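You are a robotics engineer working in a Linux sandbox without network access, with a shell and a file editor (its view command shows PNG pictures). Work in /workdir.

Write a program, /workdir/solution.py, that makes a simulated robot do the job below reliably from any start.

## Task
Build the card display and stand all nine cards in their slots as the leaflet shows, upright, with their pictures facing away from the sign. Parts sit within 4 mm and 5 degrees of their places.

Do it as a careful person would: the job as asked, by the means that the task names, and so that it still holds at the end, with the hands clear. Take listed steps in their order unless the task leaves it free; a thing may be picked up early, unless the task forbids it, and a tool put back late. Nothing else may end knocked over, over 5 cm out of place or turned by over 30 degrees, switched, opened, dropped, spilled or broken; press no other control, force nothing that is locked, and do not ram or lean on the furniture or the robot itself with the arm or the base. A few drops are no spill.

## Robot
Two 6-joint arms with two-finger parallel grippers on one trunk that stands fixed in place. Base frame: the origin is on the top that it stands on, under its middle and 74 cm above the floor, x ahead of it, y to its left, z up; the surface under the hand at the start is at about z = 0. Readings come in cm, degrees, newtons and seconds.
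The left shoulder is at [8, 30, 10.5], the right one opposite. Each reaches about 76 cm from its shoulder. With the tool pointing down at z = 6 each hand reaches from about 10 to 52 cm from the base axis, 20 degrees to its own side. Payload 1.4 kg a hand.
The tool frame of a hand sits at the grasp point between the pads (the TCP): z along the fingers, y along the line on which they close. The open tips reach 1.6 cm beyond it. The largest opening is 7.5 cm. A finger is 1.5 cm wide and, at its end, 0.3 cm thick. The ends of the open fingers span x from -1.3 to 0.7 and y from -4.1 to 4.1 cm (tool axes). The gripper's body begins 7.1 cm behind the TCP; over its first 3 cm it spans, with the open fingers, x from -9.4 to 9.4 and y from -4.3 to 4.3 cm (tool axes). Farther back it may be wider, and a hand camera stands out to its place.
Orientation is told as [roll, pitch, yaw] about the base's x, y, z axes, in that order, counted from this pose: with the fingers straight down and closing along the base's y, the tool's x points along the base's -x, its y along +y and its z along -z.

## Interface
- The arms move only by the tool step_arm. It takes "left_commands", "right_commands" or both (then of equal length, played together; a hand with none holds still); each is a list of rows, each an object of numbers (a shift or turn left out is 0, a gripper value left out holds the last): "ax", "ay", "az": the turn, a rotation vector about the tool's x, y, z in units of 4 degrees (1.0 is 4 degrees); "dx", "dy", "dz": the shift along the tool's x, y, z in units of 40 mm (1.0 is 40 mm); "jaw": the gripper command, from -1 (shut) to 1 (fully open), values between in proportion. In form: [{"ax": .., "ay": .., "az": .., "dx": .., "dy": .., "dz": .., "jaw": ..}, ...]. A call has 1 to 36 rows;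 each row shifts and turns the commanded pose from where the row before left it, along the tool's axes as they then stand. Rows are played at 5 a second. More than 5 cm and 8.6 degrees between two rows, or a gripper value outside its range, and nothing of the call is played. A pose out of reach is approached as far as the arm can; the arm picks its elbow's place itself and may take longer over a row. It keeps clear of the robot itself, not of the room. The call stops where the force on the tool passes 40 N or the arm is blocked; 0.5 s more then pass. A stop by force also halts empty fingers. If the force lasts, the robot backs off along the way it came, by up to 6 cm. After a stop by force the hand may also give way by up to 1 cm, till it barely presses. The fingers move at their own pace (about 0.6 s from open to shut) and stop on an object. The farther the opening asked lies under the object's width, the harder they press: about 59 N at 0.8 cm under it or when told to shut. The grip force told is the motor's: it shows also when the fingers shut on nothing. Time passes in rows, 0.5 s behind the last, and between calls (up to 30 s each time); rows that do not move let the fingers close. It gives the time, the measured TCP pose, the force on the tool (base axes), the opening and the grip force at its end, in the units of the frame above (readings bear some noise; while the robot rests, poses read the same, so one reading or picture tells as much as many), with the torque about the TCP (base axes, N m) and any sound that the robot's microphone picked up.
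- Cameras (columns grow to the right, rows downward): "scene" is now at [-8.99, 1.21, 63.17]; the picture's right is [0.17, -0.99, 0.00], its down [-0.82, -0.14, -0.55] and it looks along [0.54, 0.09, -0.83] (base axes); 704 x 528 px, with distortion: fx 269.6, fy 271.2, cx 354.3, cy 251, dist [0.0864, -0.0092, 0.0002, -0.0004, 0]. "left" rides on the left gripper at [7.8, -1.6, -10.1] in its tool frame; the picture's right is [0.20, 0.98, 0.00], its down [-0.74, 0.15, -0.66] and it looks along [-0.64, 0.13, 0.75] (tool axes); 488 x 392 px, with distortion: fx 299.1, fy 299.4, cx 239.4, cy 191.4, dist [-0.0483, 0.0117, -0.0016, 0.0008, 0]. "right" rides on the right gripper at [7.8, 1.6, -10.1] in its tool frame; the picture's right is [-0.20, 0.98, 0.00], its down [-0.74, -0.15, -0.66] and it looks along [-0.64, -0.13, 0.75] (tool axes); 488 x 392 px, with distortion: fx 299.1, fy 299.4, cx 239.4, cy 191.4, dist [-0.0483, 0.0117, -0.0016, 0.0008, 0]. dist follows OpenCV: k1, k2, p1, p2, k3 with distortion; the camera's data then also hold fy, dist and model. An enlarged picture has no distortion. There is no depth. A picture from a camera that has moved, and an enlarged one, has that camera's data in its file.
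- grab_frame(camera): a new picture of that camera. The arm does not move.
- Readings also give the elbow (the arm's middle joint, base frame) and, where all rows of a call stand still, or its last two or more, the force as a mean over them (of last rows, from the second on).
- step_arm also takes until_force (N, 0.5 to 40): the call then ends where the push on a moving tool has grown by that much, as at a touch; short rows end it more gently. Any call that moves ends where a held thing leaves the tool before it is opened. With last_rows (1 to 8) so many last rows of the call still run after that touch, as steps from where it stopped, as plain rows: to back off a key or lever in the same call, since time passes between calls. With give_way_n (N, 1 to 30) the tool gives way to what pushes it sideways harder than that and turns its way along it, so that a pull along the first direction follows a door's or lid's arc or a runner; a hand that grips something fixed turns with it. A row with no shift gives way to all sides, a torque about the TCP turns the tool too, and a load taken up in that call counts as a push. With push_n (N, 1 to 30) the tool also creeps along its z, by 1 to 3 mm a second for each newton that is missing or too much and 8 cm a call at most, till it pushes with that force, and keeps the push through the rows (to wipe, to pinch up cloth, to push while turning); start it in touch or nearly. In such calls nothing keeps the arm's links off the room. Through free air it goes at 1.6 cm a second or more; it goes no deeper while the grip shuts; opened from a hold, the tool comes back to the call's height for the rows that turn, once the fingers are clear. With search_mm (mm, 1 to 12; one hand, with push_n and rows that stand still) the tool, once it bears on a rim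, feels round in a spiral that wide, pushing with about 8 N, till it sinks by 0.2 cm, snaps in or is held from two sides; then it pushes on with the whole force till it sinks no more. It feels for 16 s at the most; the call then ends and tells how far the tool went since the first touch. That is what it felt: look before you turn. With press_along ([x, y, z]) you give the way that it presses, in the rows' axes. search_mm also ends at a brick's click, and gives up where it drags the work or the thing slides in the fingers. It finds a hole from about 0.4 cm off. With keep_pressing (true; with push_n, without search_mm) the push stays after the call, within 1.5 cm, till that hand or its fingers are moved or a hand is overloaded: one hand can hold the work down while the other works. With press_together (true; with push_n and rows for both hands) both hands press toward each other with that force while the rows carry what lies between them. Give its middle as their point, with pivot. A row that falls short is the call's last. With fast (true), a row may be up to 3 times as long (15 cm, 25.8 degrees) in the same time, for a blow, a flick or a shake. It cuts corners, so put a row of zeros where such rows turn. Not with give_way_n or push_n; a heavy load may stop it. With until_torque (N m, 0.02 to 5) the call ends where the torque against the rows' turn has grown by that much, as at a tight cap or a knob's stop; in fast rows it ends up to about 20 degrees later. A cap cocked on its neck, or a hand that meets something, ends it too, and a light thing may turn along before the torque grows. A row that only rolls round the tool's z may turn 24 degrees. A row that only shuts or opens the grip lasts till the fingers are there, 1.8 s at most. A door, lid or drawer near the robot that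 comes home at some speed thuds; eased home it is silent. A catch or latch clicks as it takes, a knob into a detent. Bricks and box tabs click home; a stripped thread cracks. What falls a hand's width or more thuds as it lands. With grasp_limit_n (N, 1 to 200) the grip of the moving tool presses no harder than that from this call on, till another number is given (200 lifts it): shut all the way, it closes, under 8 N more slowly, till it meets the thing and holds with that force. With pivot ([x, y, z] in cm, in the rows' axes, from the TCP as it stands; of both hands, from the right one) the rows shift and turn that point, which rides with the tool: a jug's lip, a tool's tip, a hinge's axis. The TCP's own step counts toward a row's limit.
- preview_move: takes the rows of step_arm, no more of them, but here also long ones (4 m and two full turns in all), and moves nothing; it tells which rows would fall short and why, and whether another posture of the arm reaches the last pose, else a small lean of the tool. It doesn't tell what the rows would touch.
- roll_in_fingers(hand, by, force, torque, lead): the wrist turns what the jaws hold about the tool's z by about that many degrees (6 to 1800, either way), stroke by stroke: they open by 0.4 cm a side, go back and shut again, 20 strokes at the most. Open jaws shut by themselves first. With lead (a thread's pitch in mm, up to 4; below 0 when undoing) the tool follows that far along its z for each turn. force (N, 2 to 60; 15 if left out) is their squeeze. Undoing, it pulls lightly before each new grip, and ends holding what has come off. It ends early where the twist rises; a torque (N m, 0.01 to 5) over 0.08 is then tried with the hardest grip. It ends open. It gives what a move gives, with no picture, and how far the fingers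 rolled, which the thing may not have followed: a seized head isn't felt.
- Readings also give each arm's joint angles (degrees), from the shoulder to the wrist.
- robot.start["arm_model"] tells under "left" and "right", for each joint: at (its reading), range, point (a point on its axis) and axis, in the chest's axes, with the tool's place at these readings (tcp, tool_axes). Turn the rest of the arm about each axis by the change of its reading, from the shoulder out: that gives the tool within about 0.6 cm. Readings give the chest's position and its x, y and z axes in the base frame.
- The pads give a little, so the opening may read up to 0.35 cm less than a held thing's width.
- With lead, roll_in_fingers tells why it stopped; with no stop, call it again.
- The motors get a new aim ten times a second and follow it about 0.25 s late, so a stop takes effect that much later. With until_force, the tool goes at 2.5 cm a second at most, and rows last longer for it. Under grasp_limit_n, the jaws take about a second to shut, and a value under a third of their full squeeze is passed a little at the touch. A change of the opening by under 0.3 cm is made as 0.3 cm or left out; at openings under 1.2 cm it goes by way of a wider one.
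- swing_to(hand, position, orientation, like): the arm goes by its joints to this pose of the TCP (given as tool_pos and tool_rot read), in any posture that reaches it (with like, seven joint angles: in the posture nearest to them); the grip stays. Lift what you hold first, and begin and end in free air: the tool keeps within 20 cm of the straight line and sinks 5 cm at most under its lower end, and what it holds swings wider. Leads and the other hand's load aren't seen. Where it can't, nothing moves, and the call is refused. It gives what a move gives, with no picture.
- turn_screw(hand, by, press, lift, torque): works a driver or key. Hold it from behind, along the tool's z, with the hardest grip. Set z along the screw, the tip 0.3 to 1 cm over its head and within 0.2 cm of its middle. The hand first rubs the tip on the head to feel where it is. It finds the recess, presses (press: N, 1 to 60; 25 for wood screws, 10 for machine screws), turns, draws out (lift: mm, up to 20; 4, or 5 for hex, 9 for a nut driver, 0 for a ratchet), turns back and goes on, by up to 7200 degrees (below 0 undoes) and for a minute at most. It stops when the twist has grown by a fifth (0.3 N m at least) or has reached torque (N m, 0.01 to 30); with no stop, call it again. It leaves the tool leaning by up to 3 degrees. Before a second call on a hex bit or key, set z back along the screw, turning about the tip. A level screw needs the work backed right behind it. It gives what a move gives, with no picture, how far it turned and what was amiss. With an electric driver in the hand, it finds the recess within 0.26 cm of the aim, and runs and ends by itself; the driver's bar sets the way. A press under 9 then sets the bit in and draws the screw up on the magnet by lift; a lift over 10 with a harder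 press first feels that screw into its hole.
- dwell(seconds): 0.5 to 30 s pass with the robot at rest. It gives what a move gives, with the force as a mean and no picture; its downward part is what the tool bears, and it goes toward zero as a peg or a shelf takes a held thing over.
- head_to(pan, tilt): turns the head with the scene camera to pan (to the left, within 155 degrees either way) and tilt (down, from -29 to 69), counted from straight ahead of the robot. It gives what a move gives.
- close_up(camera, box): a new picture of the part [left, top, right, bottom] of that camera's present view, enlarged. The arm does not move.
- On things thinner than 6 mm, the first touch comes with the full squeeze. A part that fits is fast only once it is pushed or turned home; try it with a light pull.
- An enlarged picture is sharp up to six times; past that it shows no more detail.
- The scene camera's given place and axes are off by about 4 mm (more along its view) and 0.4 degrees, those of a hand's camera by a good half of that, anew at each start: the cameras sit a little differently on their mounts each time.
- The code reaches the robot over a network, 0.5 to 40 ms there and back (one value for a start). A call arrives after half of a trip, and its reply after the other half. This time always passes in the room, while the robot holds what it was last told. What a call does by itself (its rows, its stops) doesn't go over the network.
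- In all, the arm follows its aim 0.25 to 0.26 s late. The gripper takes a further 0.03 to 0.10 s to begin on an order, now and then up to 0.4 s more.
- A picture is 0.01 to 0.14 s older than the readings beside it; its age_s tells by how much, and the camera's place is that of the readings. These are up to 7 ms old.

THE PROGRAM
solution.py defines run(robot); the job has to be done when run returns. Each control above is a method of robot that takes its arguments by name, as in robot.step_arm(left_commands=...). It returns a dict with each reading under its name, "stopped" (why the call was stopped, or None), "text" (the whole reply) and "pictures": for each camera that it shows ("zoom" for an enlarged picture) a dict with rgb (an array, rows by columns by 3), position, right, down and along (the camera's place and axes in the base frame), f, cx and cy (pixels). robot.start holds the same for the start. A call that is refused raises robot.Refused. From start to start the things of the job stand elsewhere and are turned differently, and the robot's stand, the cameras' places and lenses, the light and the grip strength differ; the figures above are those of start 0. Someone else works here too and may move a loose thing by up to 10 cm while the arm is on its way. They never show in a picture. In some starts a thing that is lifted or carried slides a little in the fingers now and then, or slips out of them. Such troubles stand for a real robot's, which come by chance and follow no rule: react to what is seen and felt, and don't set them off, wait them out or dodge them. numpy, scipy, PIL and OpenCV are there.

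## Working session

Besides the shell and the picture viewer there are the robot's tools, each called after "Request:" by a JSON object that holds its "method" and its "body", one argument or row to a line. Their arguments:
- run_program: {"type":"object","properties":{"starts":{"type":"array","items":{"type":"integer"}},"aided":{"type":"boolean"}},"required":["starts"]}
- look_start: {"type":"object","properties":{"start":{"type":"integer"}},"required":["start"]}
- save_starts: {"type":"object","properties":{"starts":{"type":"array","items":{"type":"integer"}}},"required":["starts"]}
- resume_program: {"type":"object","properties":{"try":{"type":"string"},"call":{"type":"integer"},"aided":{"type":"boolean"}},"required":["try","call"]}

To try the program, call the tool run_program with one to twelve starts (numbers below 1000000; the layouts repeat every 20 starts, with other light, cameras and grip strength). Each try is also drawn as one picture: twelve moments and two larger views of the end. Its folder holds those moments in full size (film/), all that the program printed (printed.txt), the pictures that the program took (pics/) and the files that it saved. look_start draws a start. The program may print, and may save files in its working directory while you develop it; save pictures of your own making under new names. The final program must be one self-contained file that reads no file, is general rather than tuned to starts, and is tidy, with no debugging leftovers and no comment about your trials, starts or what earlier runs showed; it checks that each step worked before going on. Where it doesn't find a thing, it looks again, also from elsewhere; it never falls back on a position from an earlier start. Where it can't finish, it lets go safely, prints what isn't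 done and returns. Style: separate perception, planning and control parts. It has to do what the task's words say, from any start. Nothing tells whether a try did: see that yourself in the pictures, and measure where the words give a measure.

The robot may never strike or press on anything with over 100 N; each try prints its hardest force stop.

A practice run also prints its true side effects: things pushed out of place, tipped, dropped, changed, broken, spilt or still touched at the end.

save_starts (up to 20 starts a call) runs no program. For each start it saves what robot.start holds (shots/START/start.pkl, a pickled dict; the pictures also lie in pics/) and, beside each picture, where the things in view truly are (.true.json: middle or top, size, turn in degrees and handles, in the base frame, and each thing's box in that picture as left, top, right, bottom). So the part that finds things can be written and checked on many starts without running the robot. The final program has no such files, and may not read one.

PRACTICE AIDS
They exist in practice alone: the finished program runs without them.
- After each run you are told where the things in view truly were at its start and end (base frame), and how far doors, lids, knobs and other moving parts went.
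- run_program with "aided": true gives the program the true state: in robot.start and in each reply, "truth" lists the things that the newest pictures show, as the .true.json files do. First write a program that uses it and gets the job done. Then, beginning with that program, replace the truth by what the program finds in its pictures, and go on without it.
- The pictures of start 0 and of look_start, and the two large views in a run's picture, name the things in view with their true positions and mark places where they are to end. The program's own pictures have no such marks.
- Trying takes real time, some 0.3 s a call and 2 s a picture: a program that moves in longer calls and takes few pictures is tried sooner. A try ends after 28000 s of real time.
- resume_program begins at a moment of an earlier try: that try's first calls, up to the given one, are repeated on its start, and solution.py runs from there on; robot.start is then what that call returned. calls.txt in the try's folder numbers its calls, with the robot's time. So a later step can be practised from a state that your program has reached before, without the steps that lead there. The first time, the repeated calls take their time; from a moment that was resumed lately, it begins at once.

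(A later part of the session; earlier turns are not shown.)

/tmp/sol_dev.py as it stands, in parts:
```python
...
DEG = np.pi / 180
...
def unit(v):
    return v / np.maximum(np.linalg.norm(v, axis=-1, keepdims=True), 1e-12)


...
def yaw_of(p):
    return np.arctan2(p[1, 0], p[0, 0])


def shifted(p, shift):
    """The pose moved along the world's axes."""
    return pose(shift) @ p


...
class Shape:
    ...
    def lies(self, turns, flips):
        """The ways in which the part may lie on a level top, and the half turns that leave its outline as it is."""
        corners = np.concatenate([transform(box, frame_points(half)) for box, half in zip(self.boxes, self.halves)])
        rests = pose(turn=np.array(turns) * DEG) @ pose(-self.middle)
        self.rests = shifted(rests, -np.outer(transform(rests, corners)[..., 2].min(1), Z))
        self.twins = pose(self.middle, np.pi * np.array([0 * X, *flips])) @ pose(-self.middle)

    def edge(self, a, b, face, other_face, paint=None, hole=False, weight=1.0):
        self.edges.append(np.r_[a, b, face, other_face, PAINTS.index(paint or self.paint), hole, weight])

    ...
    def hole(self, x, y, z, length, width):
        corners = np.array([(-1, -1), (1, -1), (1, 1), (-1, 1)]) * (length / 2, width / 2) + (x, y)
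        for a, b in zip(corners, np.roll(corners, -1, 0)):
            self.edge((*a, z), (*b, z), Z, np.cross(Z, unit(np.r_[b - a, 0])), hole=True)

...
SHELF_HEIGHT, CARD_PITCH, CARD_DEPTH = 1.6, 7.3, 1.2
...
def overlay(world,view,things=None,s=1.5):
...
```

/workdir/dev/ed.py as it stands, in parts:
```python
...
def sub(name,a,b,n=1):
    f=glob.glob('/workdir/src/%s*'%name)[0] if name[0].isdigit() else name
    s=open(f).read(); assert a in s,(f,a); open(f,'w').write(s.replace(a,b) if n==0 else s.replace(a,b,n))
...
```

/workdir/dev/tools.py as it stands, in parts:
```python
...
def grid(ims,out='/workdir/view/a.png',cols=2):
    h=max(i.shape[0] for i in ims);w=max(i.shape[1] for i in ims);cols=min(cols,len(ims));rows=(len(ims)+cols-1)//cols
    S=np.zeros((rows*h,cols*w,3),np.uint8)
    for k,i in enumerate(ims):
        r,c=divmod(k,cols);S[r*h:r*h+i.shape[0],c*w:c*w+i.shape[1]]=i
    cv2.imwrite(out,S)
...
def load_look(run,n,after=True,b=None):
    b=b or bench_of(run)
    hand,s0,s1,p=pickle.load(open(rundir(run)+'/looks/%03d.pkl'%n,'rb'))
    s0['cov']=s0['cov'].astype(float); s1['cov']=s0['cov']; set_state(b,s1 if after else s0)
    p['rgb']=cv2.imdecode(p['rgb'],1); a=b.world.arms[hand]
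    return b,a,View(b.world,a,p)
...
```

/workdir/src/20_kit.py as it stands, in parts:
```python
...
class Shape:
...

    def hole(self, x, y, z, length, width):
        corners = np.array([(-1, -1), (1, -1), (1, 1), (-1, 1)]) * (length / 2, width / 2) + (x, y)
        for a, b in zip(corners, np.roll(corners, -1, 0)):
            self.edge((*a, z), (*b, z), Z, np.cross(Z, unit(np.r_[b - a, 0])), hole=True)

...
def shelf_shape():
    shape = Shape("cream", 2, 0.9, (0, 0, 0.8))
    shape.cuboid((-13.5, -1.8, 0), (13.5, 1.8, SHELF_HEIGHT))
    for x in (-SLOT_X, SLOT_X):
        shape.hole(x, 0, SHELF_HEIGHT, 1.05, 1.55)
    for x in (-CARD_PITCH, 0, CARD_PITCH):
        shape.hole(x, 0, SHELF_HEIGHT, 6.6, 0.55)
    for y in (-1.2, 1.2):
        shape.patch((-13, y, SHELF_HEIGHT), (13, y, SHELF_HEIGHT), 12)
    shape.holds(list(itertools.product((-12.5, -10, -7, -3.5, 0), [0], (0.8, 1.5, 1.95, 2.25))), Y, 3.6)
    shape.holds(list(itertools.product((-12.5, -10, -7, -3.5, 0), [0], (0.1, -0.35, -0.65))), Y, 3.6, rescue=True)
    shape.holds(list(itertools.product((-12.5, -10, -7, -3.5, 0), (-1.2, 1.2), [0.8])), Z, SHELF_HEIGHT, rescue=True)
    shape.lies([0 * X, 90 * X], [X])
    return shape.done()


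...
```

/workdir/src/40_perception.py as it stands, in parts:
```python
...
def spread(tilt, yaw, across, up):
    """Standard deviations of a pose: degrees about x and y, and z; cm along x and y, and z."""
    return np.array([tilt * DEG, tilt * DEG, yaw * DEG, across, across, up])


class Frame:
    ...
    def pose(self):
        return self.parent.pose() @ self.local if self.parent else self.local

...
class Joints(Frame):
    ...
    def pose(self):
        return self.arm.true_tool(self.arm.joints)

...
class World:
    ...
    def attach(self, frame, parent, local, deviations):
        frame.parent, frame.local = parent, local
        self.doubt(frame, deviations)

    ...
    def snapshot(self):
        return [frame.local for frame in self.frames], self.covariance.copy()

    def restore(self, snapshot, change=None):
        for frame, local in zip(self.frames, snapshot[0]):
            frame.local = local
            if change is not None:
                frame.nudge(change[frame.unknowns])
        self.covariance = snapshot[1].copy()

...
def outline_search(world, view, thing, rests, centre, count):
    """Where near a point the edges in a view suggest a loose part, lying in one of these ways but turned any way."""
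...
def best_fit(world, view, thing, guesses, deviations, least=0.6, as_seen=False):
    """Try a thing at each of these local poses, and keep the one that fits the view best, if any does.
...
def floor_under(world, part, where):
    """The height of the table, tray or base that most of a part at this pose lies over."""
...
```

```bash
cd /workdir; cat src/80_job.py
```

```text
MOST_SHIFT, MOST_TURN = 0.4, 5 * DEG      # how well a part has to sit
SIGHT_BIAS = np.array([0, -0.06, -0.1])   # seen from above and in front, a seated part looks this much off its place
AWKWARD = -3.2                            # the merit of a way below which a shelf is first raked closer


class Job:
    """The leaflet's steps."""

    def __init__(self, bench):
        self.bench, self.world, self.driver, self.hands = bench, bench.world, bench.driver, Hands(bench)
        self.planner = TransferPlanner(bench.world, bench.random)
        self.steps = leaflet_steps()
        self.places = [place for step in self.steps for place in step]

    def get_to_know(self):
        """Find the things and learn the arms' errors. If something is moved meanwhile, nothing learnt is trusted."""
        bench = self.bench
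        base, white, green, _ = bench.fixtures
        bench.survey()
        for arm, things in ((bench.right, (base, green, base, white, base, green, base, base)),
                            (bench.left, (base, base, white, base, green, white, base, base))):
            for count, thing in enumerate(things):
                bench.calibrate(arm, thing, (TALLEST, 22, 14, 8)[min(count, 3)])
                if bench.disturbed:
                    raise Trouble("things do not stay where they are")
            if arm is bench.right:
                bench.measure_leaflet()
            bench.park(arm)
        bench.name_cards()

    def set_base(self):
        """Slide the base to where the right arm reaches all of its places."""
        bench = self.bench
        for _ in range(10):
            way, gain = base_way(self.world, bench.base, bench.right, bench.random)
            say('base at',flat_row(way[0])/[1,1,DEG],'to',flat_row(way[-1])/[1,1,DEG],gain)  # dbg
            if gain < 1.2:
                return
            self.hands.slide_base(*wall_stroke(self.world, bench.base, way))
            for thing in bench.fixtures[:3]:
                if self.world.doubt_of(np.eye(len(self.world.covariance))[thing.unknowns][3:]) > 0.2:
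                    bench.confirm(thing)

    def spare_parts(self, place):
        """The parts that may go in a place: the one that has been handled, or else the nearest."""
        used = [other.part for other in self.places]
        parts = [thing for thing in self.world.frames if thing.name == place.kind and thing not in used]
        parts.sort(key=lambda part: np.linalg.norm(part.pose()[:3, 3] - self.bench.right.chain.foot))
        held = [part for part in parts if part.parent in self.world.tools()]
        return held or [part for part in parts if part.homes][:1] or parts[:1 if place.kind == "shelf" else 2]

    def plan(self, place):
        """The merit of the best way to fill a place, the legs of that way, and the part to use."""
        goal = aim_for(place, self.bench.base)
        options = [(*self.planner.plan(part, goal, place.depth), part) for part in self.spare_parts(place)]
        for m,l,p in options: say('plan',place.name,'%.2f'%m,[(l.arm.hand,l.grip[:3,3],l.grip[:3,2]) for l in l or []])  # dbg
        return max(options, key=lambda option: option[0])

    def make_room(self, shelf):
        """Rake a shelf closer to the right arm, or else push the leaflet aside. Tells whether either was done."""
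        bench, arm = self.bench, self.bench.right
        way, lies = rake_stroke(self.world, arm, shelf, bench.random)
        if way is not None:
            self.hands.rake(arm, shelf, way, lies)
        elif not bench.leaflet.homes:
            way, pushed = leaflet_stroke(self.world, arm, bench.leaflet, bench.random)
            if way is not None:
                self.hands.push_leaflet(arm, way, pushed)
        return way is not None

    def fill(self, place):
        for part in self.world.roots():
            if part.shape.weight and not part.parent and self.bench.matches.get(part, 1) < SEEN:
                say('doubtful',part.name,self.bench.matches.get(part))  # dbg
                self.bench.confirm(part)
        merit, legs, part = self.plan(place)
        for _ in range(4):
            if place.kind != "shelf" or merit > AWKWARD or part.parent or not self.make_room(part):
                break
            merit, legs, part = self.plan(place)
        if not legs:
            if part.parent not in self.world.tools():
                self.bench.confirm(part)
            raise Trouble(f"there is no way to bring the {place.name}")
        leg = legs[0]
        try:
            if not leg.arm.held():
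                self.hands.take(part, leg)
            for giver, leg in zip(legs, legs[1:]):
                self.hands.hand_over(giver.arm, leg)
            self.hands.put_in(leg.arm, place)
        except Trouble as trouble:
            self.planner.failures.append((part, leg, 0.4 if isinstance(trouble, Astray) else 1.0))
            raise

    def offset(self, place):
        """How a part's middle stands to where it belongs. No part can sit too low."""
        middle = pose(place.part.shape.middle)
        off = shifted(inverse(self.bench.base.pose() @ place.local @ middle) @ place.part.pose() @ middle, -SIGHT_BIAS)
        off[2, 3] = max(off[2, 3], 0.0)
        return off

    def fault(self, place):
        """How far a part is from its place, as a share of what the task allows."""
        off = self.offset(place)
        say('  sits',place.name,'%.2f'%self.bench.matches.get(place.part,0),off[:3,3],turn_of(off)/DEG)  # dbg
        return max(np.linalg.norm(off[:3, 3]) / MOST_SHIFT, np.arccos(min(off[2, 2], 1)) / MOST_TURN)

    def only_leans(self, place):
        """Whether a card is well down in its slot, and would be right if it stood upright."""
        off = self.offset(place)
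        return (place.part in self.bench.cards and np.hypot(off[0, 3], off[2, 3]) < 0.7 * MOST_SHIFT
                and abs(off[0, 2]) < 0.6 * MOST_TURN and abs(off[1, 3]) < 0.9)

    def mend(self, place):
        """Push a card upright, or seat a part anew. If that does not work, the place is open again."""
        part, seat, leg = place.part, aim_for(place, self.bench.base), None
        try:
            if self.only_leans(place):
                leg = self.planner.best_leg(part, push_stroke(part, seat), place.depth, pushing)
                say('straighten',place.name,leg and (leg.arm.hand,leg.grip[:3,3],leg.grip[:3,2]))  # dbg
                if leg:
                    self.hands.straighten(part, leg, place)
                    return
            if self.fault(place) > 3:
                place.part = None
                return
            off = inverse(seat) @ part.pose()
            for share in (0.55, 0.2):
                where = seat @ pose(off[:3, 3], turn_of(off) * (share, 1, 1))
                leg = self.planner.best_leg(part, [where], place.depth)
                say('reseat',place.name,leg and (leg.arm.hand,leg.grip[:3,3],leg.grip[:3,2]))  # dbg
                if leg:
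                    self.hands.reseat(part, leg, place, where)
                    return
        except Trouble as trouble:
            self.planner.failures.append((part, leg, 1.0))
            self.recover(trouble)

    def complete(self, step, may_lean=False):
        """Fill a step's places until a fresh look shows that its parts sit well. Tells whether any had to be mended."""
        for attempt in range(6):
            for place in sorted(step, key=lambda place: -place.local[0, 3]):
                if not place.part:
                    self.persist(self.fill, place)
            self.persist(self.bench.examine, [place.part for place in step])
            faulty = [place for place in step
                      if self.fault(place) > 0.74 + 0.04 * attempt and not (may_lean and self.only_leans(place))]
            if not faulty or attempt == 5:
                return attempt > 0
            for place in faulty:
                self.mend(place)

    def recover(self, trouble):
        say('TROUBLE',type(trouble).__name__,trouble)  # dbg
        arms = self.world.arms.values()
        astray = isinstance(trouble, Astray) and trouble.thing.parent not in self.world.tools()
        for arm in arms:
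            self.driver.anchor(arm)
        for arm in arms:
            self.hands.check_grip(arm)
        if astray:
            self.bench.confirm(trouble.thing)

    def persist(self, action, *arguments):
        """Do a step, and deal with what goes wrong, until it has worked."""
        for _ in range(7):
            try:
                return action(*arguments)
            except Trouble as trouble:
                self.recover(trouble)
        return action(*arguments)

    def prepare(self):
        """Find the things, and bring the base within reach."""
        self.persist(self.get_to_know)
        self.persist(self.set_base)
        for part in self.bench.shelves + [self.bench.sign]:
            self.world.detach(part)

    def build(self):
        """Take the leaflet's steps in their order."""
        for step in self.steps:
            if all(place.part for place in step): continue  # dbg
            self.complete(step, may_lean=True)

    def review(self):
        """Work on the display may shake what stands in it, so go over the cards and the sign until all sit well."""
        *_, header, front, middle, back = self.steps
        for _ in range(4):
            if not any([self.complete(step) for step in (front, middle, back, header)]):
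                return

    def finish(self):
        """Lay down whatever is still held, and take the hands clear."""
        for arm in self.world.arms.values():
            try:
                if arm.held():
                    self.hands.put_down(arm)
                self.bench.park(arm)
            except Trouble as trouble:
                print(f"The {arm.hand} arm stays where it is: {trouble}.")

    def undone(self):
        return [place.name for place in self.places if not place.part or self.fault(place) > 1]


def run(robot):
    job = Job(Bench(robot))
    try:
        job.prepare()
        job.build()
        job.review()
    except (Trouble, ValueError, np.linalg.LinAlgError) as trouble:
        print(f"Giving up: {trouble}.")
    job.finish()
    undone = job.undone()
    print(f"Not done: {', '.join(undone)}." if undone else "The display is built and all nine cards stand in it.")
```

```bash
cd /workdir/dev; cat > t100.py <<'E'
from tools import *
ims=[]
for n in map(int,sys.argv[2:]):
    b,arm,v=load_look(sys.argv[1],n,True); w=b.world
    part=[s for s in b.shelves+[b.sign] if not s.known][0]
    last=part.pose(); near=last[:2,3]; shape=part.shape
    print(n,'last',last[:3,3],[ (p and p.name,l[:3,3]) for p,l,d in part.homes])
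    res=outline_search(w,v,part,shifted(shape.rests,0.5*Z),near,14)
    gs=[]
    for s,g in res:
        ok=abs(g[2,0])>.5 or g[:3,0]@last[:3,0]>0
        if ok:
            to_eye=(v.camera.pose()-g)[:3,3]; g2=shifted(g,(floor_under(w,part,g)-.5)*to_eye/to_eye[2]); gs.append(g2)
            print('  %.2f'%s,g2[:3,3],round(yaw_of(g2)/DEG),g2[2,:3])
    for g in gs[:3]:
        for tw in shape.twins:
            before=w.snapshot(); part.known=True; w.attach(part,None,part.pose(),np.zeros(6))
            f=best_fit(w,v,part,[g@tw],spread(2.0,2.5,.6,.3),0.0,as_seen=True)
            print('     ',f and np.array([f.total,f.overall,f.weakest,f.merit]),part.pose()[:3,3],part.pose()[2,:3])
            if len(ims)<6 and f and g is gs[0]: ims.append(overlay(w,v,[part],1.0))
            w.restore(before); part.known=False
grid(ims,cols=3)
E
python3 t100.py 058_start110 278 282 286; sed -n '/^class Samples/,/^def colour_search/p' ../src/40_perception.py
```

```text
278 last [ 61.78 -24.58  10.57] [(None, array([ 65.21, -27.12,   0.36])), ('base', array([ 0.02, -6.18,  3.89]))]
  0.17 [ 46.85 -20.25   3.84] 54 [0. 1. 0.]
  0.14 [ 48.88 -17.36   3.84] 54 [0. 1. 0.]
  0.13 [ 43.67 -24.59   3.84] 54 [0. 1. 0.]
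  0.07 [ 64.25 -27.3    0.36] 42 [0. 0. 1.]
      None [ 61.78 -24.58  10.57] [ 0.01 -0.01  1.  ]
      None [ 61.78 -24.58  10.57] [ 0.01 -0.01  1.  ]
      None [ 61.78 -24.58  10.57] [ 0.01 -0.01  1.  ]
      None [ 61.78 -24.58  10.57] [ 0.01 -0.01  1.  ]
      None [ 61.78 -24.58  10.57] [ 0.01 -0.01  1.  ]
      None [ 61.78 -24.58  10.57] [ 0.01 -0.01  1.  ]
282 last [ 61.78 -24.58  10.57] [(None, array([ 65.21, -27.12,   0.36])), ('base', array([ 0.02, -6.18,  3.89]))]
  0.13 [ 49.3  -17.15   3.84] 54 [0. 1. 0.]
  0.13 [ 47.86 -19.17   3.84] 54 [0. 1. 0.]
  0.12 [ 51.04 -14.84   3.84] 54 [0. 1. 0.]
  0.11 [ 64.91 -27.3    2.16] 42 [0. 1. 0.]
      None [ 61.78 -24.58  10.57] [ 0.01 -0.01  1.  ]
      None [ 61.78 -24.58  10.57] [ 0.01 -0.01  1.  ]
      None [ 61.78 -24.58  10.57] [ 0.01 -0.01  1.  ]
      [72.    0.64  0.4  13.35] [ 50.46 -21.11   3.86] [-0.   -1.   -0.02]
      [82.    0.55  0.55  8.55] [ 52.32 -15.78   3.88] [-0.    1.   -0.01]
      None [ 61.78 -24.58  10.57] [ 0.01 -0.01  1.  ]
286 last [ 61.78 -24.58  10.57] [(None, array([ 65.21, -27.12,   0.36])), ('base', array([ 0.02, -6.18,  3.89]))]
  0.16 [ 64.94 -27.04   2.16] 42 [0. 1. 0.]
  0.16 [ 67.04 -25.23   2.16] 42 [0. 1. 0.]
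  0.15 [ 69.15 -23.42   2.16] 42 [0. 1. 0.]
  0.15 [ 70.96 -21.62   2.16] 42 [0. 1. 0.]
  0.15 [ 72.46 -20.41   2.16] 42 [0. 1. 0.]
  0.10 [ 59.55 -31.22   2.16] 39 [0. 1. 0.]
  0.10 [ 47.1  -19.39   3.84] 54 [0. 1. 0.]
  0.07 [ 67.28 -26.73   0.36] 42 [0. 0. 1.]
  0.07 [ 69.99 -24.62   0.36] 39 [0. 0. 1.]
  0.06 [ 46.58 -20.14   2.04] 54 [0. 0. 1.]
  0.06 [ 73.3  -21.61   0.36] 42 [0. 0. 1.]
      [52.    0.62  0.56  8.67] [ 63.68 -26.18   2.03] [-0.01  1.    0.05]
      None [ 61.78 -24.58  10.57] [ 0.01 -0.01  1.  ]
      None [ 61.78 -24.58  10.57] [ 0.01 -0.01  1.  ]
      None [ 61.78 -24.58  10.57] [ 0.01 -0.01  1.  ]
      None [ 61.78 -24.58  10.57] [ 0.01 -0.01  1.  ]
      None [ 61.78 -24.58  10.57] [ 0.01 -0.01  1.  ]
class Samples:
    """Points on the edges that a view should show, each with a direction across its edge.

    That direction points into the part along an outline, and to the brighter face along a
    crease or the rim of a hole (signed). Pixels, rates and weights are filled in by place().
    """

    def __init__(self, world, view, things, spacing):
        self.view, self.things = view, things
        camera = view.camera.pose()
        rows = [self.on_thing(thing, camera, spacing) for thing in things]
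        self.owner = np.repeat(np.arange(len(things)), [len(row) for row in rows])
        self.rows = np.vstack(rows)
        self.place()
        keep = view.inside(self.pixels) & ~hidden_by_arms(world, view.camera, self.points)
        blockers = world.things()
        poses, halves = world.boxes(blockers)
        box_owner = np.repeat(np.arange(len(blockers)), [len(b.shape.boxes) for b in blockers])
        owner = np.array([blockers.index(thing) for thing in things])[self.owner[keep]]
        own = owner[:, None] == box_owner
        nearer = self.points[keep] + 0.3 * unit(camera[:3, 3] - self.points[keep])
        keep[keep] = ~((hidden_by_boxes(camera[:3, 3], self.lifted[keep], poses, halves) & own)
                       | (hidden_by_boxes(camera[:3, 3], nearer, poses, halves + 0.06) & ~own)).any(1)
        self.rows, self.owner = self.rows[keep], self.owner[keep]
        self.paint, self.signed, self.weight = self.rows[:, 12].astype(int), self.rows[:, 13] > 0, self.rows[:, 14]
        self.place()

    def on_thing(self, thing, camera, spacing):
        to_camera = inverse(camera) @ thing.pose()
        eye = inverse(to_camera)[:3, 3]
        edges = outline_edges(thing.shape, eye)
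        edges = edges[edges[:, 14] > 0]
        depth = np.maximum(transform(to_camera, (edges[:, :3] + edges[:, 3:6]) / 2)[:, 2], 6)
        sight = unit(eye - (edges[:, :3] + edges[:, 3:6]) / 2)
        pixels = np.linalg.norm(np.cross(edges[:, 3:6] - edges[:, :3], sight), axis=1) * self.view.focal[0] / depth
        counts = np.where(pixels > 3, np.ceil(pixels / np.maximum(spacing, np.sqrt(pixels) / 2)), 0).astype(int)
        share = np.concatenate([(np.arange(count) + 0.5) / count for count in counts] + [[]])
        edges, numbers = np.repeat(edges, counts, 0), np.repeat(np.arange(len(edges)), counts)
        a, b, face, other, paint, hole, weight = np.split(edges, [3, 6, 9, 12, 13, 14], 1)
        points = a + share[:, None] * (b - a)
        sight = unit(eye - points)
        facing, other_facing = (np.sum(sight * f, 1, keepdims=True) for f in (face, other))
        crease = (np.minimum(facing, other_facing) > 0.05) & (hole == 0)
        up = thing.pose()[2, :3]
        brighter = (face - other) @ up[:, None]
        signed = (crease & (np.abs(brighter) > 0.6)) | (hole == 1)
        shaded = np.where((brighter > 0) | (hole > 0), other, face)
        inward = np.where(crease | (hole > 0), -shaded, -unit(face + other))
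        weight = weight * np.where(crease & ~signed, 0.3, 1.0)
        seen = np.where(hole > 0, facing > 0.15, np.maximum(facing, other_facing) > 0)[:, 0]
        lift = np.where(hole > 0, 0.02 * face, np.where(hole < 0, 0.14, 0.02) * (face + other))
        return np.c_[points, unit(b - a), inward, lift, paint, signed, weight, numbers][seen]

    def place(self):
        """Where the samples fall in the picture, and how the unknowns shift them across their edges."""
        poses = np.array([thing.pose() for thing in self.things])[self.owner]
        self.points, along, inward, lift = (np.einsum("nij,nj->ni", poses[:, :3, :3], self.rows[:, k:k + 3])
                                            for k in (0, 3, 6, 9))
        self.points += poses[:, :3, 3]
        self.lifted = self.points + lift
        to_camera = inverse(self.view.camera.pose())
        self.pixels = self.view.project(transform(to_camera, self.points))
        slopes = np.stack([self.view.project(transform(to_camera, self.points + 0.01 * axis)) - self.pixels
                           for axis in (X, Y, Z)], -1) / 0.01
        self.along = unit(np.einsum("nij,nj->ni", slopes, along))
        across = self.along[:, ::-1] * (1, -1)
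        self.across = across * np.where(np.einsum("ni,nij,nj->n", across, slopes, inward) < 0, -1, 1)[:, None]
        gradient = np.einsum("ni,nij->nj", self.across, slopes)
        # Close by, single pixels are finer than the shapes are exact.
        strides = np.maximum(1, SHARPEST * np.linalg.norm(gradient, axis=1, keepdims=True))
        self.across, gradient = self.across * strides, gradient / strides
        self.per_twist = np.c_[np.cross(self.points, gradient), gradient]

    def trust(self):
        """The inverse of each sample's variance. Samples on one edge share that edge's error."""
        _, edge, counts = np.unique(1000 * self.owner + self.rows[:, 15], return_inverse=True, return_counts=True)
        shared = counts[edge] / 2 * SHAPE_ERROR ** 2 * np.sum(self.per_twist[:, 3:] ** 2, 1)
        return self.weight / (PIXEL_ERROR ** 2 * max(1.0, self.weight.sum() / 70) + shared)

    def rates(self, world):
        camera = world.twists(self.view.camera)
        result = np.zeros((len(self.rows), camera.shape[1]))
        for number, thing in enumerate(self.things):
            result[self.owner == number] = self.per_twist[self.owner == number] @ (world.twists(thing) - camera)
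        return result

    def profiles(self, reach, step):
        """Offsets across the edges, the contrast there, and how much it looks like the edge sought."""
        extra = round(2 / step)
        offsets = np.arange(-round(reach / step) - extra, round(reach / step) + extra + 1) * step
        track = self.pixels[:, None] + offsets[:, None] * self.across[:, None]
        colours = sum(self.view.colours(track + k * self.along[:, None]) for k in (-1.2, 0, 1.2)) / 3
        half = extra // 2
        inner, outer = colours[:, extra + half:-extra + half], colours[:, extra - half:-extra - half]
        change = inner - outer
        contrast = np.where(self.signed[:, None], change.mean(-1), np.sqrt((change ** 2).mean(-1)))
        level = np.sqrt((inner + outer).mean(-1) / 2 + 20)
        match = likeness(colours[:, 2 * extra:], self.paint[:, None])
        strength = np.tanh(np.maximum(contrast, 0) / (1.3 * level)) * (0.3 + 0.7 * match)
        return offsets[extra:-extra], contrast, strength * self.view.inside(track[:, extra:-extra], 1)

    def candidates(self, reach):
        """For each sample the edges nearby, to a fraction of a pixel, and their strengths."""
        offsets, contrast, strength = self.profiles(reach, 0.5)
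        before, here, after = contrast[:, :-2], contrast[:, 1:-1], contrast[:, 2:]
        peak = (here > before) & (here >= after)
        fraction = 0.5 * (before - after) / np.minimum(before - 2 * here + after, -1e-6)
        return offsets[1:-1] + 0.5 * np.where(peak, fraction, 0), np.where(peak, strength[:, 1:-1], 0)


def search_modes(samples, rates, state, reach, random):
    """Try many states, in ever closer rounds, for the one that lays the samples on edges."""
    offsets, _, strength = samples.profiles(reach, 1.0)
    chosen = random.permutation(len(rates))[:260]
    rates, strength, weight = rates[chosen], strength[chosen], samples.weight[chosen]
    rows, best = np.arange(len(chosen)), np.zeros((1, rates.shape[1]))
    for width, blur in ((0.45, 0.16), (0.25, 0.1), (0.12, 0.06), (0.06, 0.03), (0.03, 0.0), (0.015, 0.0)):
        blur = max(1.0, blur * reach)
        cone = -0.5 * np.abs(np.arange(-int(2 * blur), int(2 * blur) + 1)) / blur
        field = np.maximum(ndimage.grey_dilation(strength, structure=0.7 * cone[None]), 0) - 0.5 * strength.mean()
        scatter = np.linalg.inv(np.eye(rates.shape[1]) / 2 + rates.T @ rates / len(rates) / (width * reach) ** 2)
        tries = np.repeat(best, 2400 // len(best), 0)
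        steps = random.standard_normal(tries.shape) * random.uniform(0.15, 0.8, (len(tries), 1))
        tries = np.vstack([best, tries + steps @ np.linalg.cholesky(scatter).T])
        columns = np.clip(np.rint(tries @ rates.T - offsets[0]), 0, len(offsets) - 1).astype(int)
        score = field[rows, columns] @ weight / weight.sum() - 0.004 * np.sum((tries + state) ** 2, 1)
        best = tries[np.argsort(-score)[:12]]
    return best[0]


EDGE_BIAS = 0.3        # light and blur make things look this many pixels fatter or thinner


def refine_modes(samples, rates, state, tolerances):
    """Robust least squares on the nearest edges. Gives the step and the information gained."""
    offsets, strength = samples.candidates(2 + 2 * tolerances[0])
    rows, step = np.arange(len(rates)), np.zeros(rates.shape[1])
    trust = samples.trust()
    for tolerance in np.repeat(tolerances, 2):
        misses = offsets - (rates @ step)[:, None]
        merit = strength / (1 + (misses / tolerance) ** 2) ** 2
        nearest = merit.argmax(1)
        weight = trust * merit[rows, nearest]
        apart = rates - weight @ rates / (weight.sum() + 1 / EDGE_BIAS ** 2)
        information = apart.T @ (rates * weight[:, None])
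        step += np.linalg.solve(information + np.eye(len(step)),
                                apart.T @ (weight * misses[rows, nearest]) - state - step)
    return step, information


class Fit:
    """How well each thing's edges were found in a view."""

    def __init__(self, samples, surprise):
        offsets, strength = samples.candidates(2.0)
        found = np.minimum((strength * (np.abs(offsets) < 1.0)).max(1, initial=0) / 0.5, 1)
        sure = samples.weight * (samples.weight > 0.4)
        self.total, self.overall = sure.sum(), (sure * found).sum() / max(sure.sum(), 1e-6)
        self.merit = self.total * (self.overall - 0.45)
        self.good = self.total >= 12 and self.overall > 0.55 and surprise < 6
        ways = unit(samples.per_twist[:, 3:])
        shares = np.linalg.solve(ways.T * sure @ ways + 3 * np.eye(3), ways.T * (sure * found) @ ways + 2.1 * np.eye(3))
        self.weakest = np.linalg.eigvals(shares).real.min()      # the least share found of the edges across one way
        self.matches = {}
        for number, thing in enumerate(samples.things):
            weights = sure * ((samples.owner == number) | (thing.parent not in samples.things))
            if weights.sum() >= 12:
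                self.matches[thing] = self.good * (weights @ found) / weights.sum()


def fit_view(world, view, things, seed=0):
    """Correct the world by the edges of these things in a view; leave it alone if they aren't found."""
    random, before = np.random.default_rng(seed), world.snapshot()
    samples = Samples(world, view, things, 5.0)
    if len(samples.rows) < 12:
        return Fit(samples, 0.0)
    values, vectors = np.linalg.eigh(world.covariance)
    root = vectors * np.sqrt(np.maximum(values, 0))
    _, sizes, modes = np.linalg.svd(samples.rates(world) @ root / np.sqrt(len(samples.rows)), full_matrices=False)
    modes = root @ modes[:max(1, np.sum(sizes > 0.01))].T
    state, reach = np.zeros(modes.shape[1]), min(3.5 * np.linalg.norm(sizes), 45.0)
    while reach > 2.5:
        state += search_modes(samples, samples.rates(world) @ modes, state, reach + 2, random)
        world.restore(before, modes @ state)
        samples, reach = Samples(world, view, things, 5.0), reach / 3 if reach > 14 else 0
        if len(samples.rows) < 12:
            world.restore(before)
            return Fit(samples, 0.0)
    for tolerances in ((2.5, 1.6), (1.2, 0.8)):
        step, information = refine_modes(samples, samples.rates(world) @ modes, state, tolerances)
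        state += step
        world.restore(before, modes @ state)
        samples.place()
    fit = Fit(samples, np.sqrt(max(state @ state - len(state), 0)))
    if fit.good:
        world.covariance -= modes @ (np.eye(len(state)) - np.linalg.inv(np.eye(len(state)) + information)) @ modes.T
    else:
        world.restore(before)
    return fit


SEARCH_X, SEARCH_Y = np.arange(-10.0, 105.0), np.arange(-80.0, 60.0)


def colour_search(world, view, root, things, count):
```

View /workdir/view/a.png

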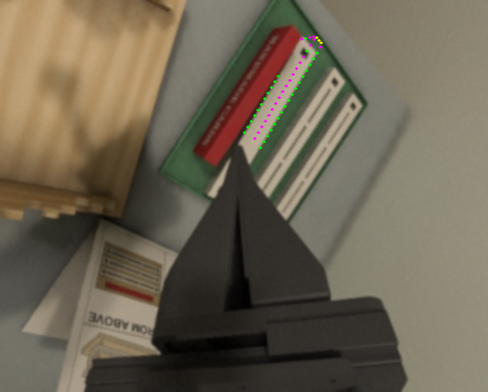

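```bash
cd /workdir; rm -rf src_059; cp -r src src_059; cd dev; cat ed.py; sed -n '/^class Sight/,/^class Samples/p' ../src/40_perception.py; cat ../runs/059_start110/log.txt | cut -c1-170 | head -40
```

```text
import glob
def sub(name,a,b,n=1):
    f=glob.glob('/workdir/src/%s*'%name)[0] if name[0].isdigit() else name
    s=open(f).read(); assert a in s,(f,a); open(f,'w').write(s.replace(a,b) if n==0 else s.replace(a,b,n))
def between(name,a,b,new):
    """replace from the start of a up to (not including) b; b=None -> end of file"""
    f=glob.glob('/workdir/src/%s*'%name)[0] if name[0].isdigit() else name
    s=open(f).read(); i=s.index(a); j=len(s) if b is None else s.index(b,i+1); open(f,'w').write(s[:i]+new+s[j:])
class Sight(Lens):
    """What a hand camera would show of these points, enlarged as far as they allow."""

    def __init__(self, arm, points=None):
        lens, self.camera, self.box = arm.lens, arm.camera, None
        self.focal, self.centre, self.distortion, self.size = lens.focal, lens.centre, lens.distortion, lens.size
        if points is None:
            return
        seen = transform(inverse(arm.camera.pose()), points)
        pixels = np.clip(lens.project(seen), 0, lens.size - 1)
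        zoom = min((lens.size / (np.ptp(pixels, axis=0) * 1.15 + 16)).min(), MOST_ZOOM,
                   seen[:, 2].mean() / lens.focal[0] / SHARPEST)
        if zoom > 1.2:
            half = lens.size / zoom / 2
            middle = np.clip((pixels.min(0) + pixels.max(0)) / 2, half, lens.size - half)
            self.box = [int(edge) for edge in np.r_[middle - half, middle + half]]
            self.focal, self.centre = lens.focal * zoom, (lens.centre - self.box[:2]) * zoom


class View(Lens):
    """One picture of a hand camera."""

    def __init__(self, world, arm, picture):
        super().__init__(picture)
        self.camera = arm.camera
        self.rgb = cv2.GaussianBlur(picture["rgb"].astype(np.float32), (0, 0), 0.7) * np.float32(arm.balance)
        pixels = np.stack(np.meshgrid(*(np.arange(4, size + 8, 8) for size in self.size), indexing="ij"), -1)
        rays = np.c_[(pixels.reshape(-1, 2) - self.centre) / self.focal, np.ones(pixels.size // 2)]
        self.rays, self.cells = rays, pixels.shape[:2]
        self.blocked = hidden_by_arms(world, self.camera, transform(self.camera.pose(), 40 * rays)).reshape(self.cells)

    def covered_by(self, world, things):
        camera, (poses, halves) = self.camera.pose(), world.boxes(things)
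        far = transform(camera, 200 * self.rays)
        return hidden_by_boxes(camera[:3, 3], far, poses, halves + 0.3).any(1).reshape(self.cells)

    def shows(self, pixels, covered=False):
        cells = (np.clip(pixels, 0, self.size - 1) / 8).astype(int)
        return self.inside(pixels) & ~(self.blocked | covered)[cells[..., 0], cells[..., 1]]

    def colours(self, pixels):
        if not pixels.size:
            return np.zeros(pixels.shape[:-1] + (3,), np.float32)
        pixels = np.clip(pixels, -9, 2000).astype(np.float32)
        return cv2.remap(self.rgb, pixels[..., 0], pixels[..., 1], cv2.INTER_LINEAR, borderMode=cv2.BORDER_REPLICATE)


def hidden_by_boxes(eye, points, poses, halves):
    """For each point and box: does the box lie between the eye and the point?"""
    to_box = inverse(poses)
    origin, way = transform(to_box, eye[None]), (points - eye) @ np.swapaxes(to_box[:, :3, :3], 1, 2)
    way = np.where(np.abs(way) < 1e-9, 1e-9, way)
    a, b = (-halves[:, None] - origin) / way, (halves[:, None] - origin) / way
    near, far = np.minimum(a, b).max(-1), np.maximum(a, b).min(-1)
    return ((near < far) & (near < 1) & (far > 0)).T


def hidden_by_planes(eye, points, planes, margin):
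    height, rate = planes[:, :3] @ eye + planes[:, 3] - margin, (points - eye) @ planes[:, :3].T
    crossing = -height / np.where(np.abs(rate) < 1e-9, 1e-9, rate)
    near, far = np.where(rate < 0, crossing, 0).max(1), np.where(rate >= 0, crossing, 1).min(1)
    return near < np.minimum(far, 1)


def hidden_by_balls(eye, points, centres, radii):
    way = points - eye
    length = np.linalg.norm(way, axis=1, keepdims=True)
    along = np.clip(way / length @ (centres - eye).T, 0, length)
    across = np.sum((centres - eye) ** 2, 1) - 2 * along * (way / length @ (centres - eye).T) + along ** 2
    return (across < radii ** 2).any(1)


def hidden_by_arms(world, camera, points):
    eye, hidden = camera.pose()[:3, 3], np.zeros(len(points), bool)
    for arm in world.arms.values():
        to_tool = inverse(arm.tool.pose())
        for planes in arm.finger_planes()[:3 if camera is arm.camera else 2]:
            hidden |= hidden_by_planes(transform(to_tool, eye[None])[0], transform(to_tool, points), planes, 0.2)
        centres, radii = arm.balls(arm.joints, arm.opening)
        count = 6 + 8 + 4 if camera is arm.camera else sum(map(len, arm.links))
        hidden |= hidden_by_balls(eye, points, centres[:count], radii[:count] + 0.2)
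    return hidden


def outline_edges(shape, eye):
    """The edges of a shape, and the outlines of its round pieces as seen from the eye."""
    edges = [shape.edges]
    for x, y, bottom, top, radius, top_radius in shape.tubes:
        towards = (eye - (x, y, 0)) * (1, 1, 0)
        share = min(radius / np.linalg.norm(towards), 0.9)
        for side in (-1, 1):
            out = share * unit(towards) + side * np.sqrt(1 - share ** 2) * np.cross(Z, unit(towards))
            a, b = (x, y, bottom) + radius * out, (x, y, top) + top_radius * out
            edges.append(np.r_[a, b, unit(out + 0.05 * unit(towards)), unit(out - 0.05 * unit(towards)),
                               PAINTS.index(shape.paint), -1, 1][None])
    return np.vstack(edges)


PIXEL_ERROR, SHAPE_ERROR = 0.35, 0.03


class Samples:
resume (np.float64(0.019489999999999574), ('051_start110', 'take213'))
> fill t=0
plan left side -0.30 [('right', array([-0.01,  5.73,  8.54]), array([-0.  , -0.56, -0.83]))]
    way 2.8 7
TROUBLE Stopped dropped side
  closed 0.0 of 0.9
  [223] look left z1.0 base 36/0.69 white tray 503/0.71
    way 2.8 5
  [226] look left z1.0 base 176/0.75 white tray 212/0.34X side 114/0.72 shelf 12/0.91 shelf 46/0.43X shelf 59/0.56 sign 32/0.94
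  study side [30.17]
    way 2.8 6
  [228] look left z1.0 base 117/0.75 white tray 223/0.54X side 67/0.80 shelf 14/0.56 sign 43/0.84
  study side [54.43]
  [230] look left z1.0 base 86/0.83 white tray 325/0.57 side 79/0.75 shelf 12/1.00 shelf 42/0.40X shelf 51/0.57 sign 31/1.00
  study side [78.79]
found side [42.39 12.97  1.32] [ 0.99  0.08 -0.11] 0.0 was [38.94 15.68 20.02] 0.7525825541985186
> fill t=3
doubtful shelf 0.0
  [232] look right z1.0 base 40/1.00 shelf 46/0.80 shelf 131/1.00 shelf 86/0.81 sign 104/0.79
plan left side -6.43 [('left', array([ 1.3, -6. ,  1.7]), array([-0.98, -0.21,  0.  ])), ('right', array([0. , 5.5, 8.3]), array([ 0.  , -0.5 , -0.87]))]
> take t=4
  [234] look left z1.0 white tray 17/0.15X side 85/0.96
    doubt 0.43
  approach left side way 11 moved [ 0.01  0.05 -0.03] match 0.9558083379969877
  closed 0.0 of 3.4
TROUBLE Astray the side is not where it should be
  [249] look left z1.0 base 171/0.63 white tray 87/0.19X side 103/0.19X shelf 15/0.96 shelf 13/0.78 sign 25/1.00
  [251] look left z1.0 base 154/0.76 white tray 209/0.32X side 125/0.19X shelf 10/0.96X shelf 49/0.65 shelf 47/0.62 sign 38/0.72
  [253] look left z1.0 base 57/0.94 white tray 211/0.52X side 78/0.25X shelf 57/0.75 shelf 120/1.00 shelf 96/1.00 sign 69/1.00
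  [255] look left z1.0 base 100/0.64 white tray 71/0.13X side 125/0.79 shelf 7/1.00X shelf 24/0.63 shelf 9/0.98X sign 19/0.99
  study side [41.24]
  [257] look left z1.0 base 136/0.84 white tray 383/0.69 side 100/0.79
  study side [74.7]
  [259] look left z1.0 base 59/0.95 white tray 181/0.71 side 102/0.95
  study side [125.99]
found side [42.74 11.29  0.29] [ 1.   -0.    0.01] 0.0 was [42.39 12.99  1.36] 0.9525401294231415
> fill t=7
plan left side -inf []
  [261] look left z1.0 base 147/0.73 white tray 394/0.53X side 82/0.69 shelf 10/0.95X shelf 17/0.65 shelf 66/0.52X sign 37/0.59
TROUBLE Trouble there is no way to bring the left side
```

```bash
cd /workdir/dev; cat > e13.py <<'E'
from ed import *
sub('20','''    def hole(self, x, y, z, length, width):''','''    def hole(self, x, y, z, length, width, face=Z):''')
sub('20','''self.edge((*a, z), (*b, z), Z, np.cross(Z, unit(np.r_[b - a, 0])), hole=True)''','''self.edge((*a, z), (*b, z), face, np.cross(Z, unit(np.r_[b - a, 0])), hole=True)''')
sub('20','''        shape.hole(x, 0, SHELF_HEIGHT, 1.05, 1.55)
''','''        shape.hole(x, 0, SHELF_HEIGHT, 1.05, 1.55)
        shape.hole(x, 0, 0, 1.05, 1.55, -Z)
''')
sub('20','''SHELF_HEIGHT, rescue=True)
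    shape.lies([0 * X, 90 * X], [X])''','''SHELF_HEIGHT, rescue=True)
    shape.lies([0 * X, 90 * X, 180 * X], [X])''')
E
python3 e13.py; python3 t100.py 058_start110 278 282 286
```

```text
278 last [ 61.78 -24.58  10.57] [(None, array([ 65.21, -27.12,   0.36])), ('base', array([ 0.02, -6.18,  3.89]))]
  0.18 [ 64.26 -27.3    1.96] 42 [ 0.  0. -1.]
  0.16 [ 46.85 -20.25   3.84] 54 [0. 1. 0.]
  0.14 [ 48.01 -18.52   3.84] 54 [0. 1. 0.]
  0.14 [ 48.88 -17.36   3.84] 54 [0. 1. 0.]
  0.13 [ 45.12 -22.57   3.84] 54 [0. 1. 0.]
  0.13 [ 43.67 -24.59   3.84] 54 [0. 1. 0.]
  0.12 [ 66.06 -25.8    1.96] 42 [ 0.  0. -1.]
      [47.    0.96  0.7  23.85] [ 64.02 -27.2    1.93] [-0.01 -0.   -1.  ]
      [81.    0.56  0.54  9.28] [ 64.   -27.21   0.34] [-0.01  0.    1.  ]
      None [ 61.78 -24.58  10.57] [ 0.01 -0.01  1.  ]
      None [ 61.78 -24.58  10.57] [ 0.01 -0.01  1.  ]
      None [ 61.78 -24.58  10.57] [ 0.01 -0.01  1.  ]
      None [ 61.78 -24.58  10.57] [ 0.01 -0.01  1.  ]
282 last [ 61.78 -24.58  10.57] [(None, array([ 65.21, -27.12,   0.36])), ('base', array([ 0.02, -6.18,  3.89]))]
  0.24 [ 64.25 -27.3    1.96] 42 [ 0.  0. -1.]
  0.18 [ 65.75 -25.79   1.96] 42 [ 0.  0. -1.]
  0.16 [ 68.46 -23.38   1.96] 42 [ 0.  0. -1.]
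  0.16 [ 69.97 -22.18   1.96] 42 [ 0.  0. -1.]
  0.14 [ 60.93 -30.01   1.96] 42 [ 0.  0. -1.]
  0.13 [ 49.3  -17.15   3.84] 54 [0. 1. 0.]
      [80.    0.74  0.66 23.  ] [ 64.11 -27.2    1.86] [-0.02  0.01 -1.  ]
      None [ 61.78 -24.58  10.57] [ 0.01 -0.01  1.  ]
      [90.    0.56  0.44  9.82] [ 65.45 -25.93   1.99] [ 0.    0.01 -1.  ]
      None [ 61.78 -24.58  10.57] [ 0.01 -0.01  1.  ]
      None [ 61.78 -24.58  10.57] [ 0.01 -0.01  1.  ]
      None [ 61.78 -24.58  10.57] [ 0.01 -0.01  1.  ]
286 last [ 61.78 -24.58  10.57] [(None, array([ 65.21, -27.12,   0.36])), ('base', array([ 0.02, -6.18,  3.89]))]
  0.15 [ 67.04 -25.23   2.16] 42 [0. 1. 0.]
  0.15 [ 64.94 -27.04   2.16] 42 [0. 1. 0.]
  0.15 [ 69.15 -23.42   2.16] 42 [0. 1. 0.]
  0.15 [ 70.96 -21.62   2.16] 42 [0. 1. 0.]
  0.14 [ 72.46 -20.41   2.16] 42 [0. 1. 0.]
  0.13 [ 62.86 -28.51   2.16] 39 [0. 1. 0.]
  0.13 [ 64.27 -27.33   1.96] 42 [ 0.  0. -1.]
  0.10 [ 68.18 -28.54   1.96] 42 [ 0.  0. -1.]
  0.10 [ 65.77 -25.83   1.96] 42 [ 0.  0. -1.]
  0.10 [ 69.99 -22.21   1.96] 42 [ 0.  0. -1.]
      None [ 61.78 -24.58  10.57] [ 0.01 -0.01  1.  ]
      None [ 61.78 -24.58  10.57] [ 0.01 -0.01  1.  ]
      None [ 61.78 -24.58  10.57] [ 0.01 -0.01  1.  ]
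      None [ 61.78 -24.58  10.57] [ 0.01 -0.01  1.  ]
      None [ 61.78 -24.58  10.57] [ 0.01 -0.01  1.  ]
      None [ 61.78 -24.58  10.57] [ 0.01 -0.01  1.  ]
```

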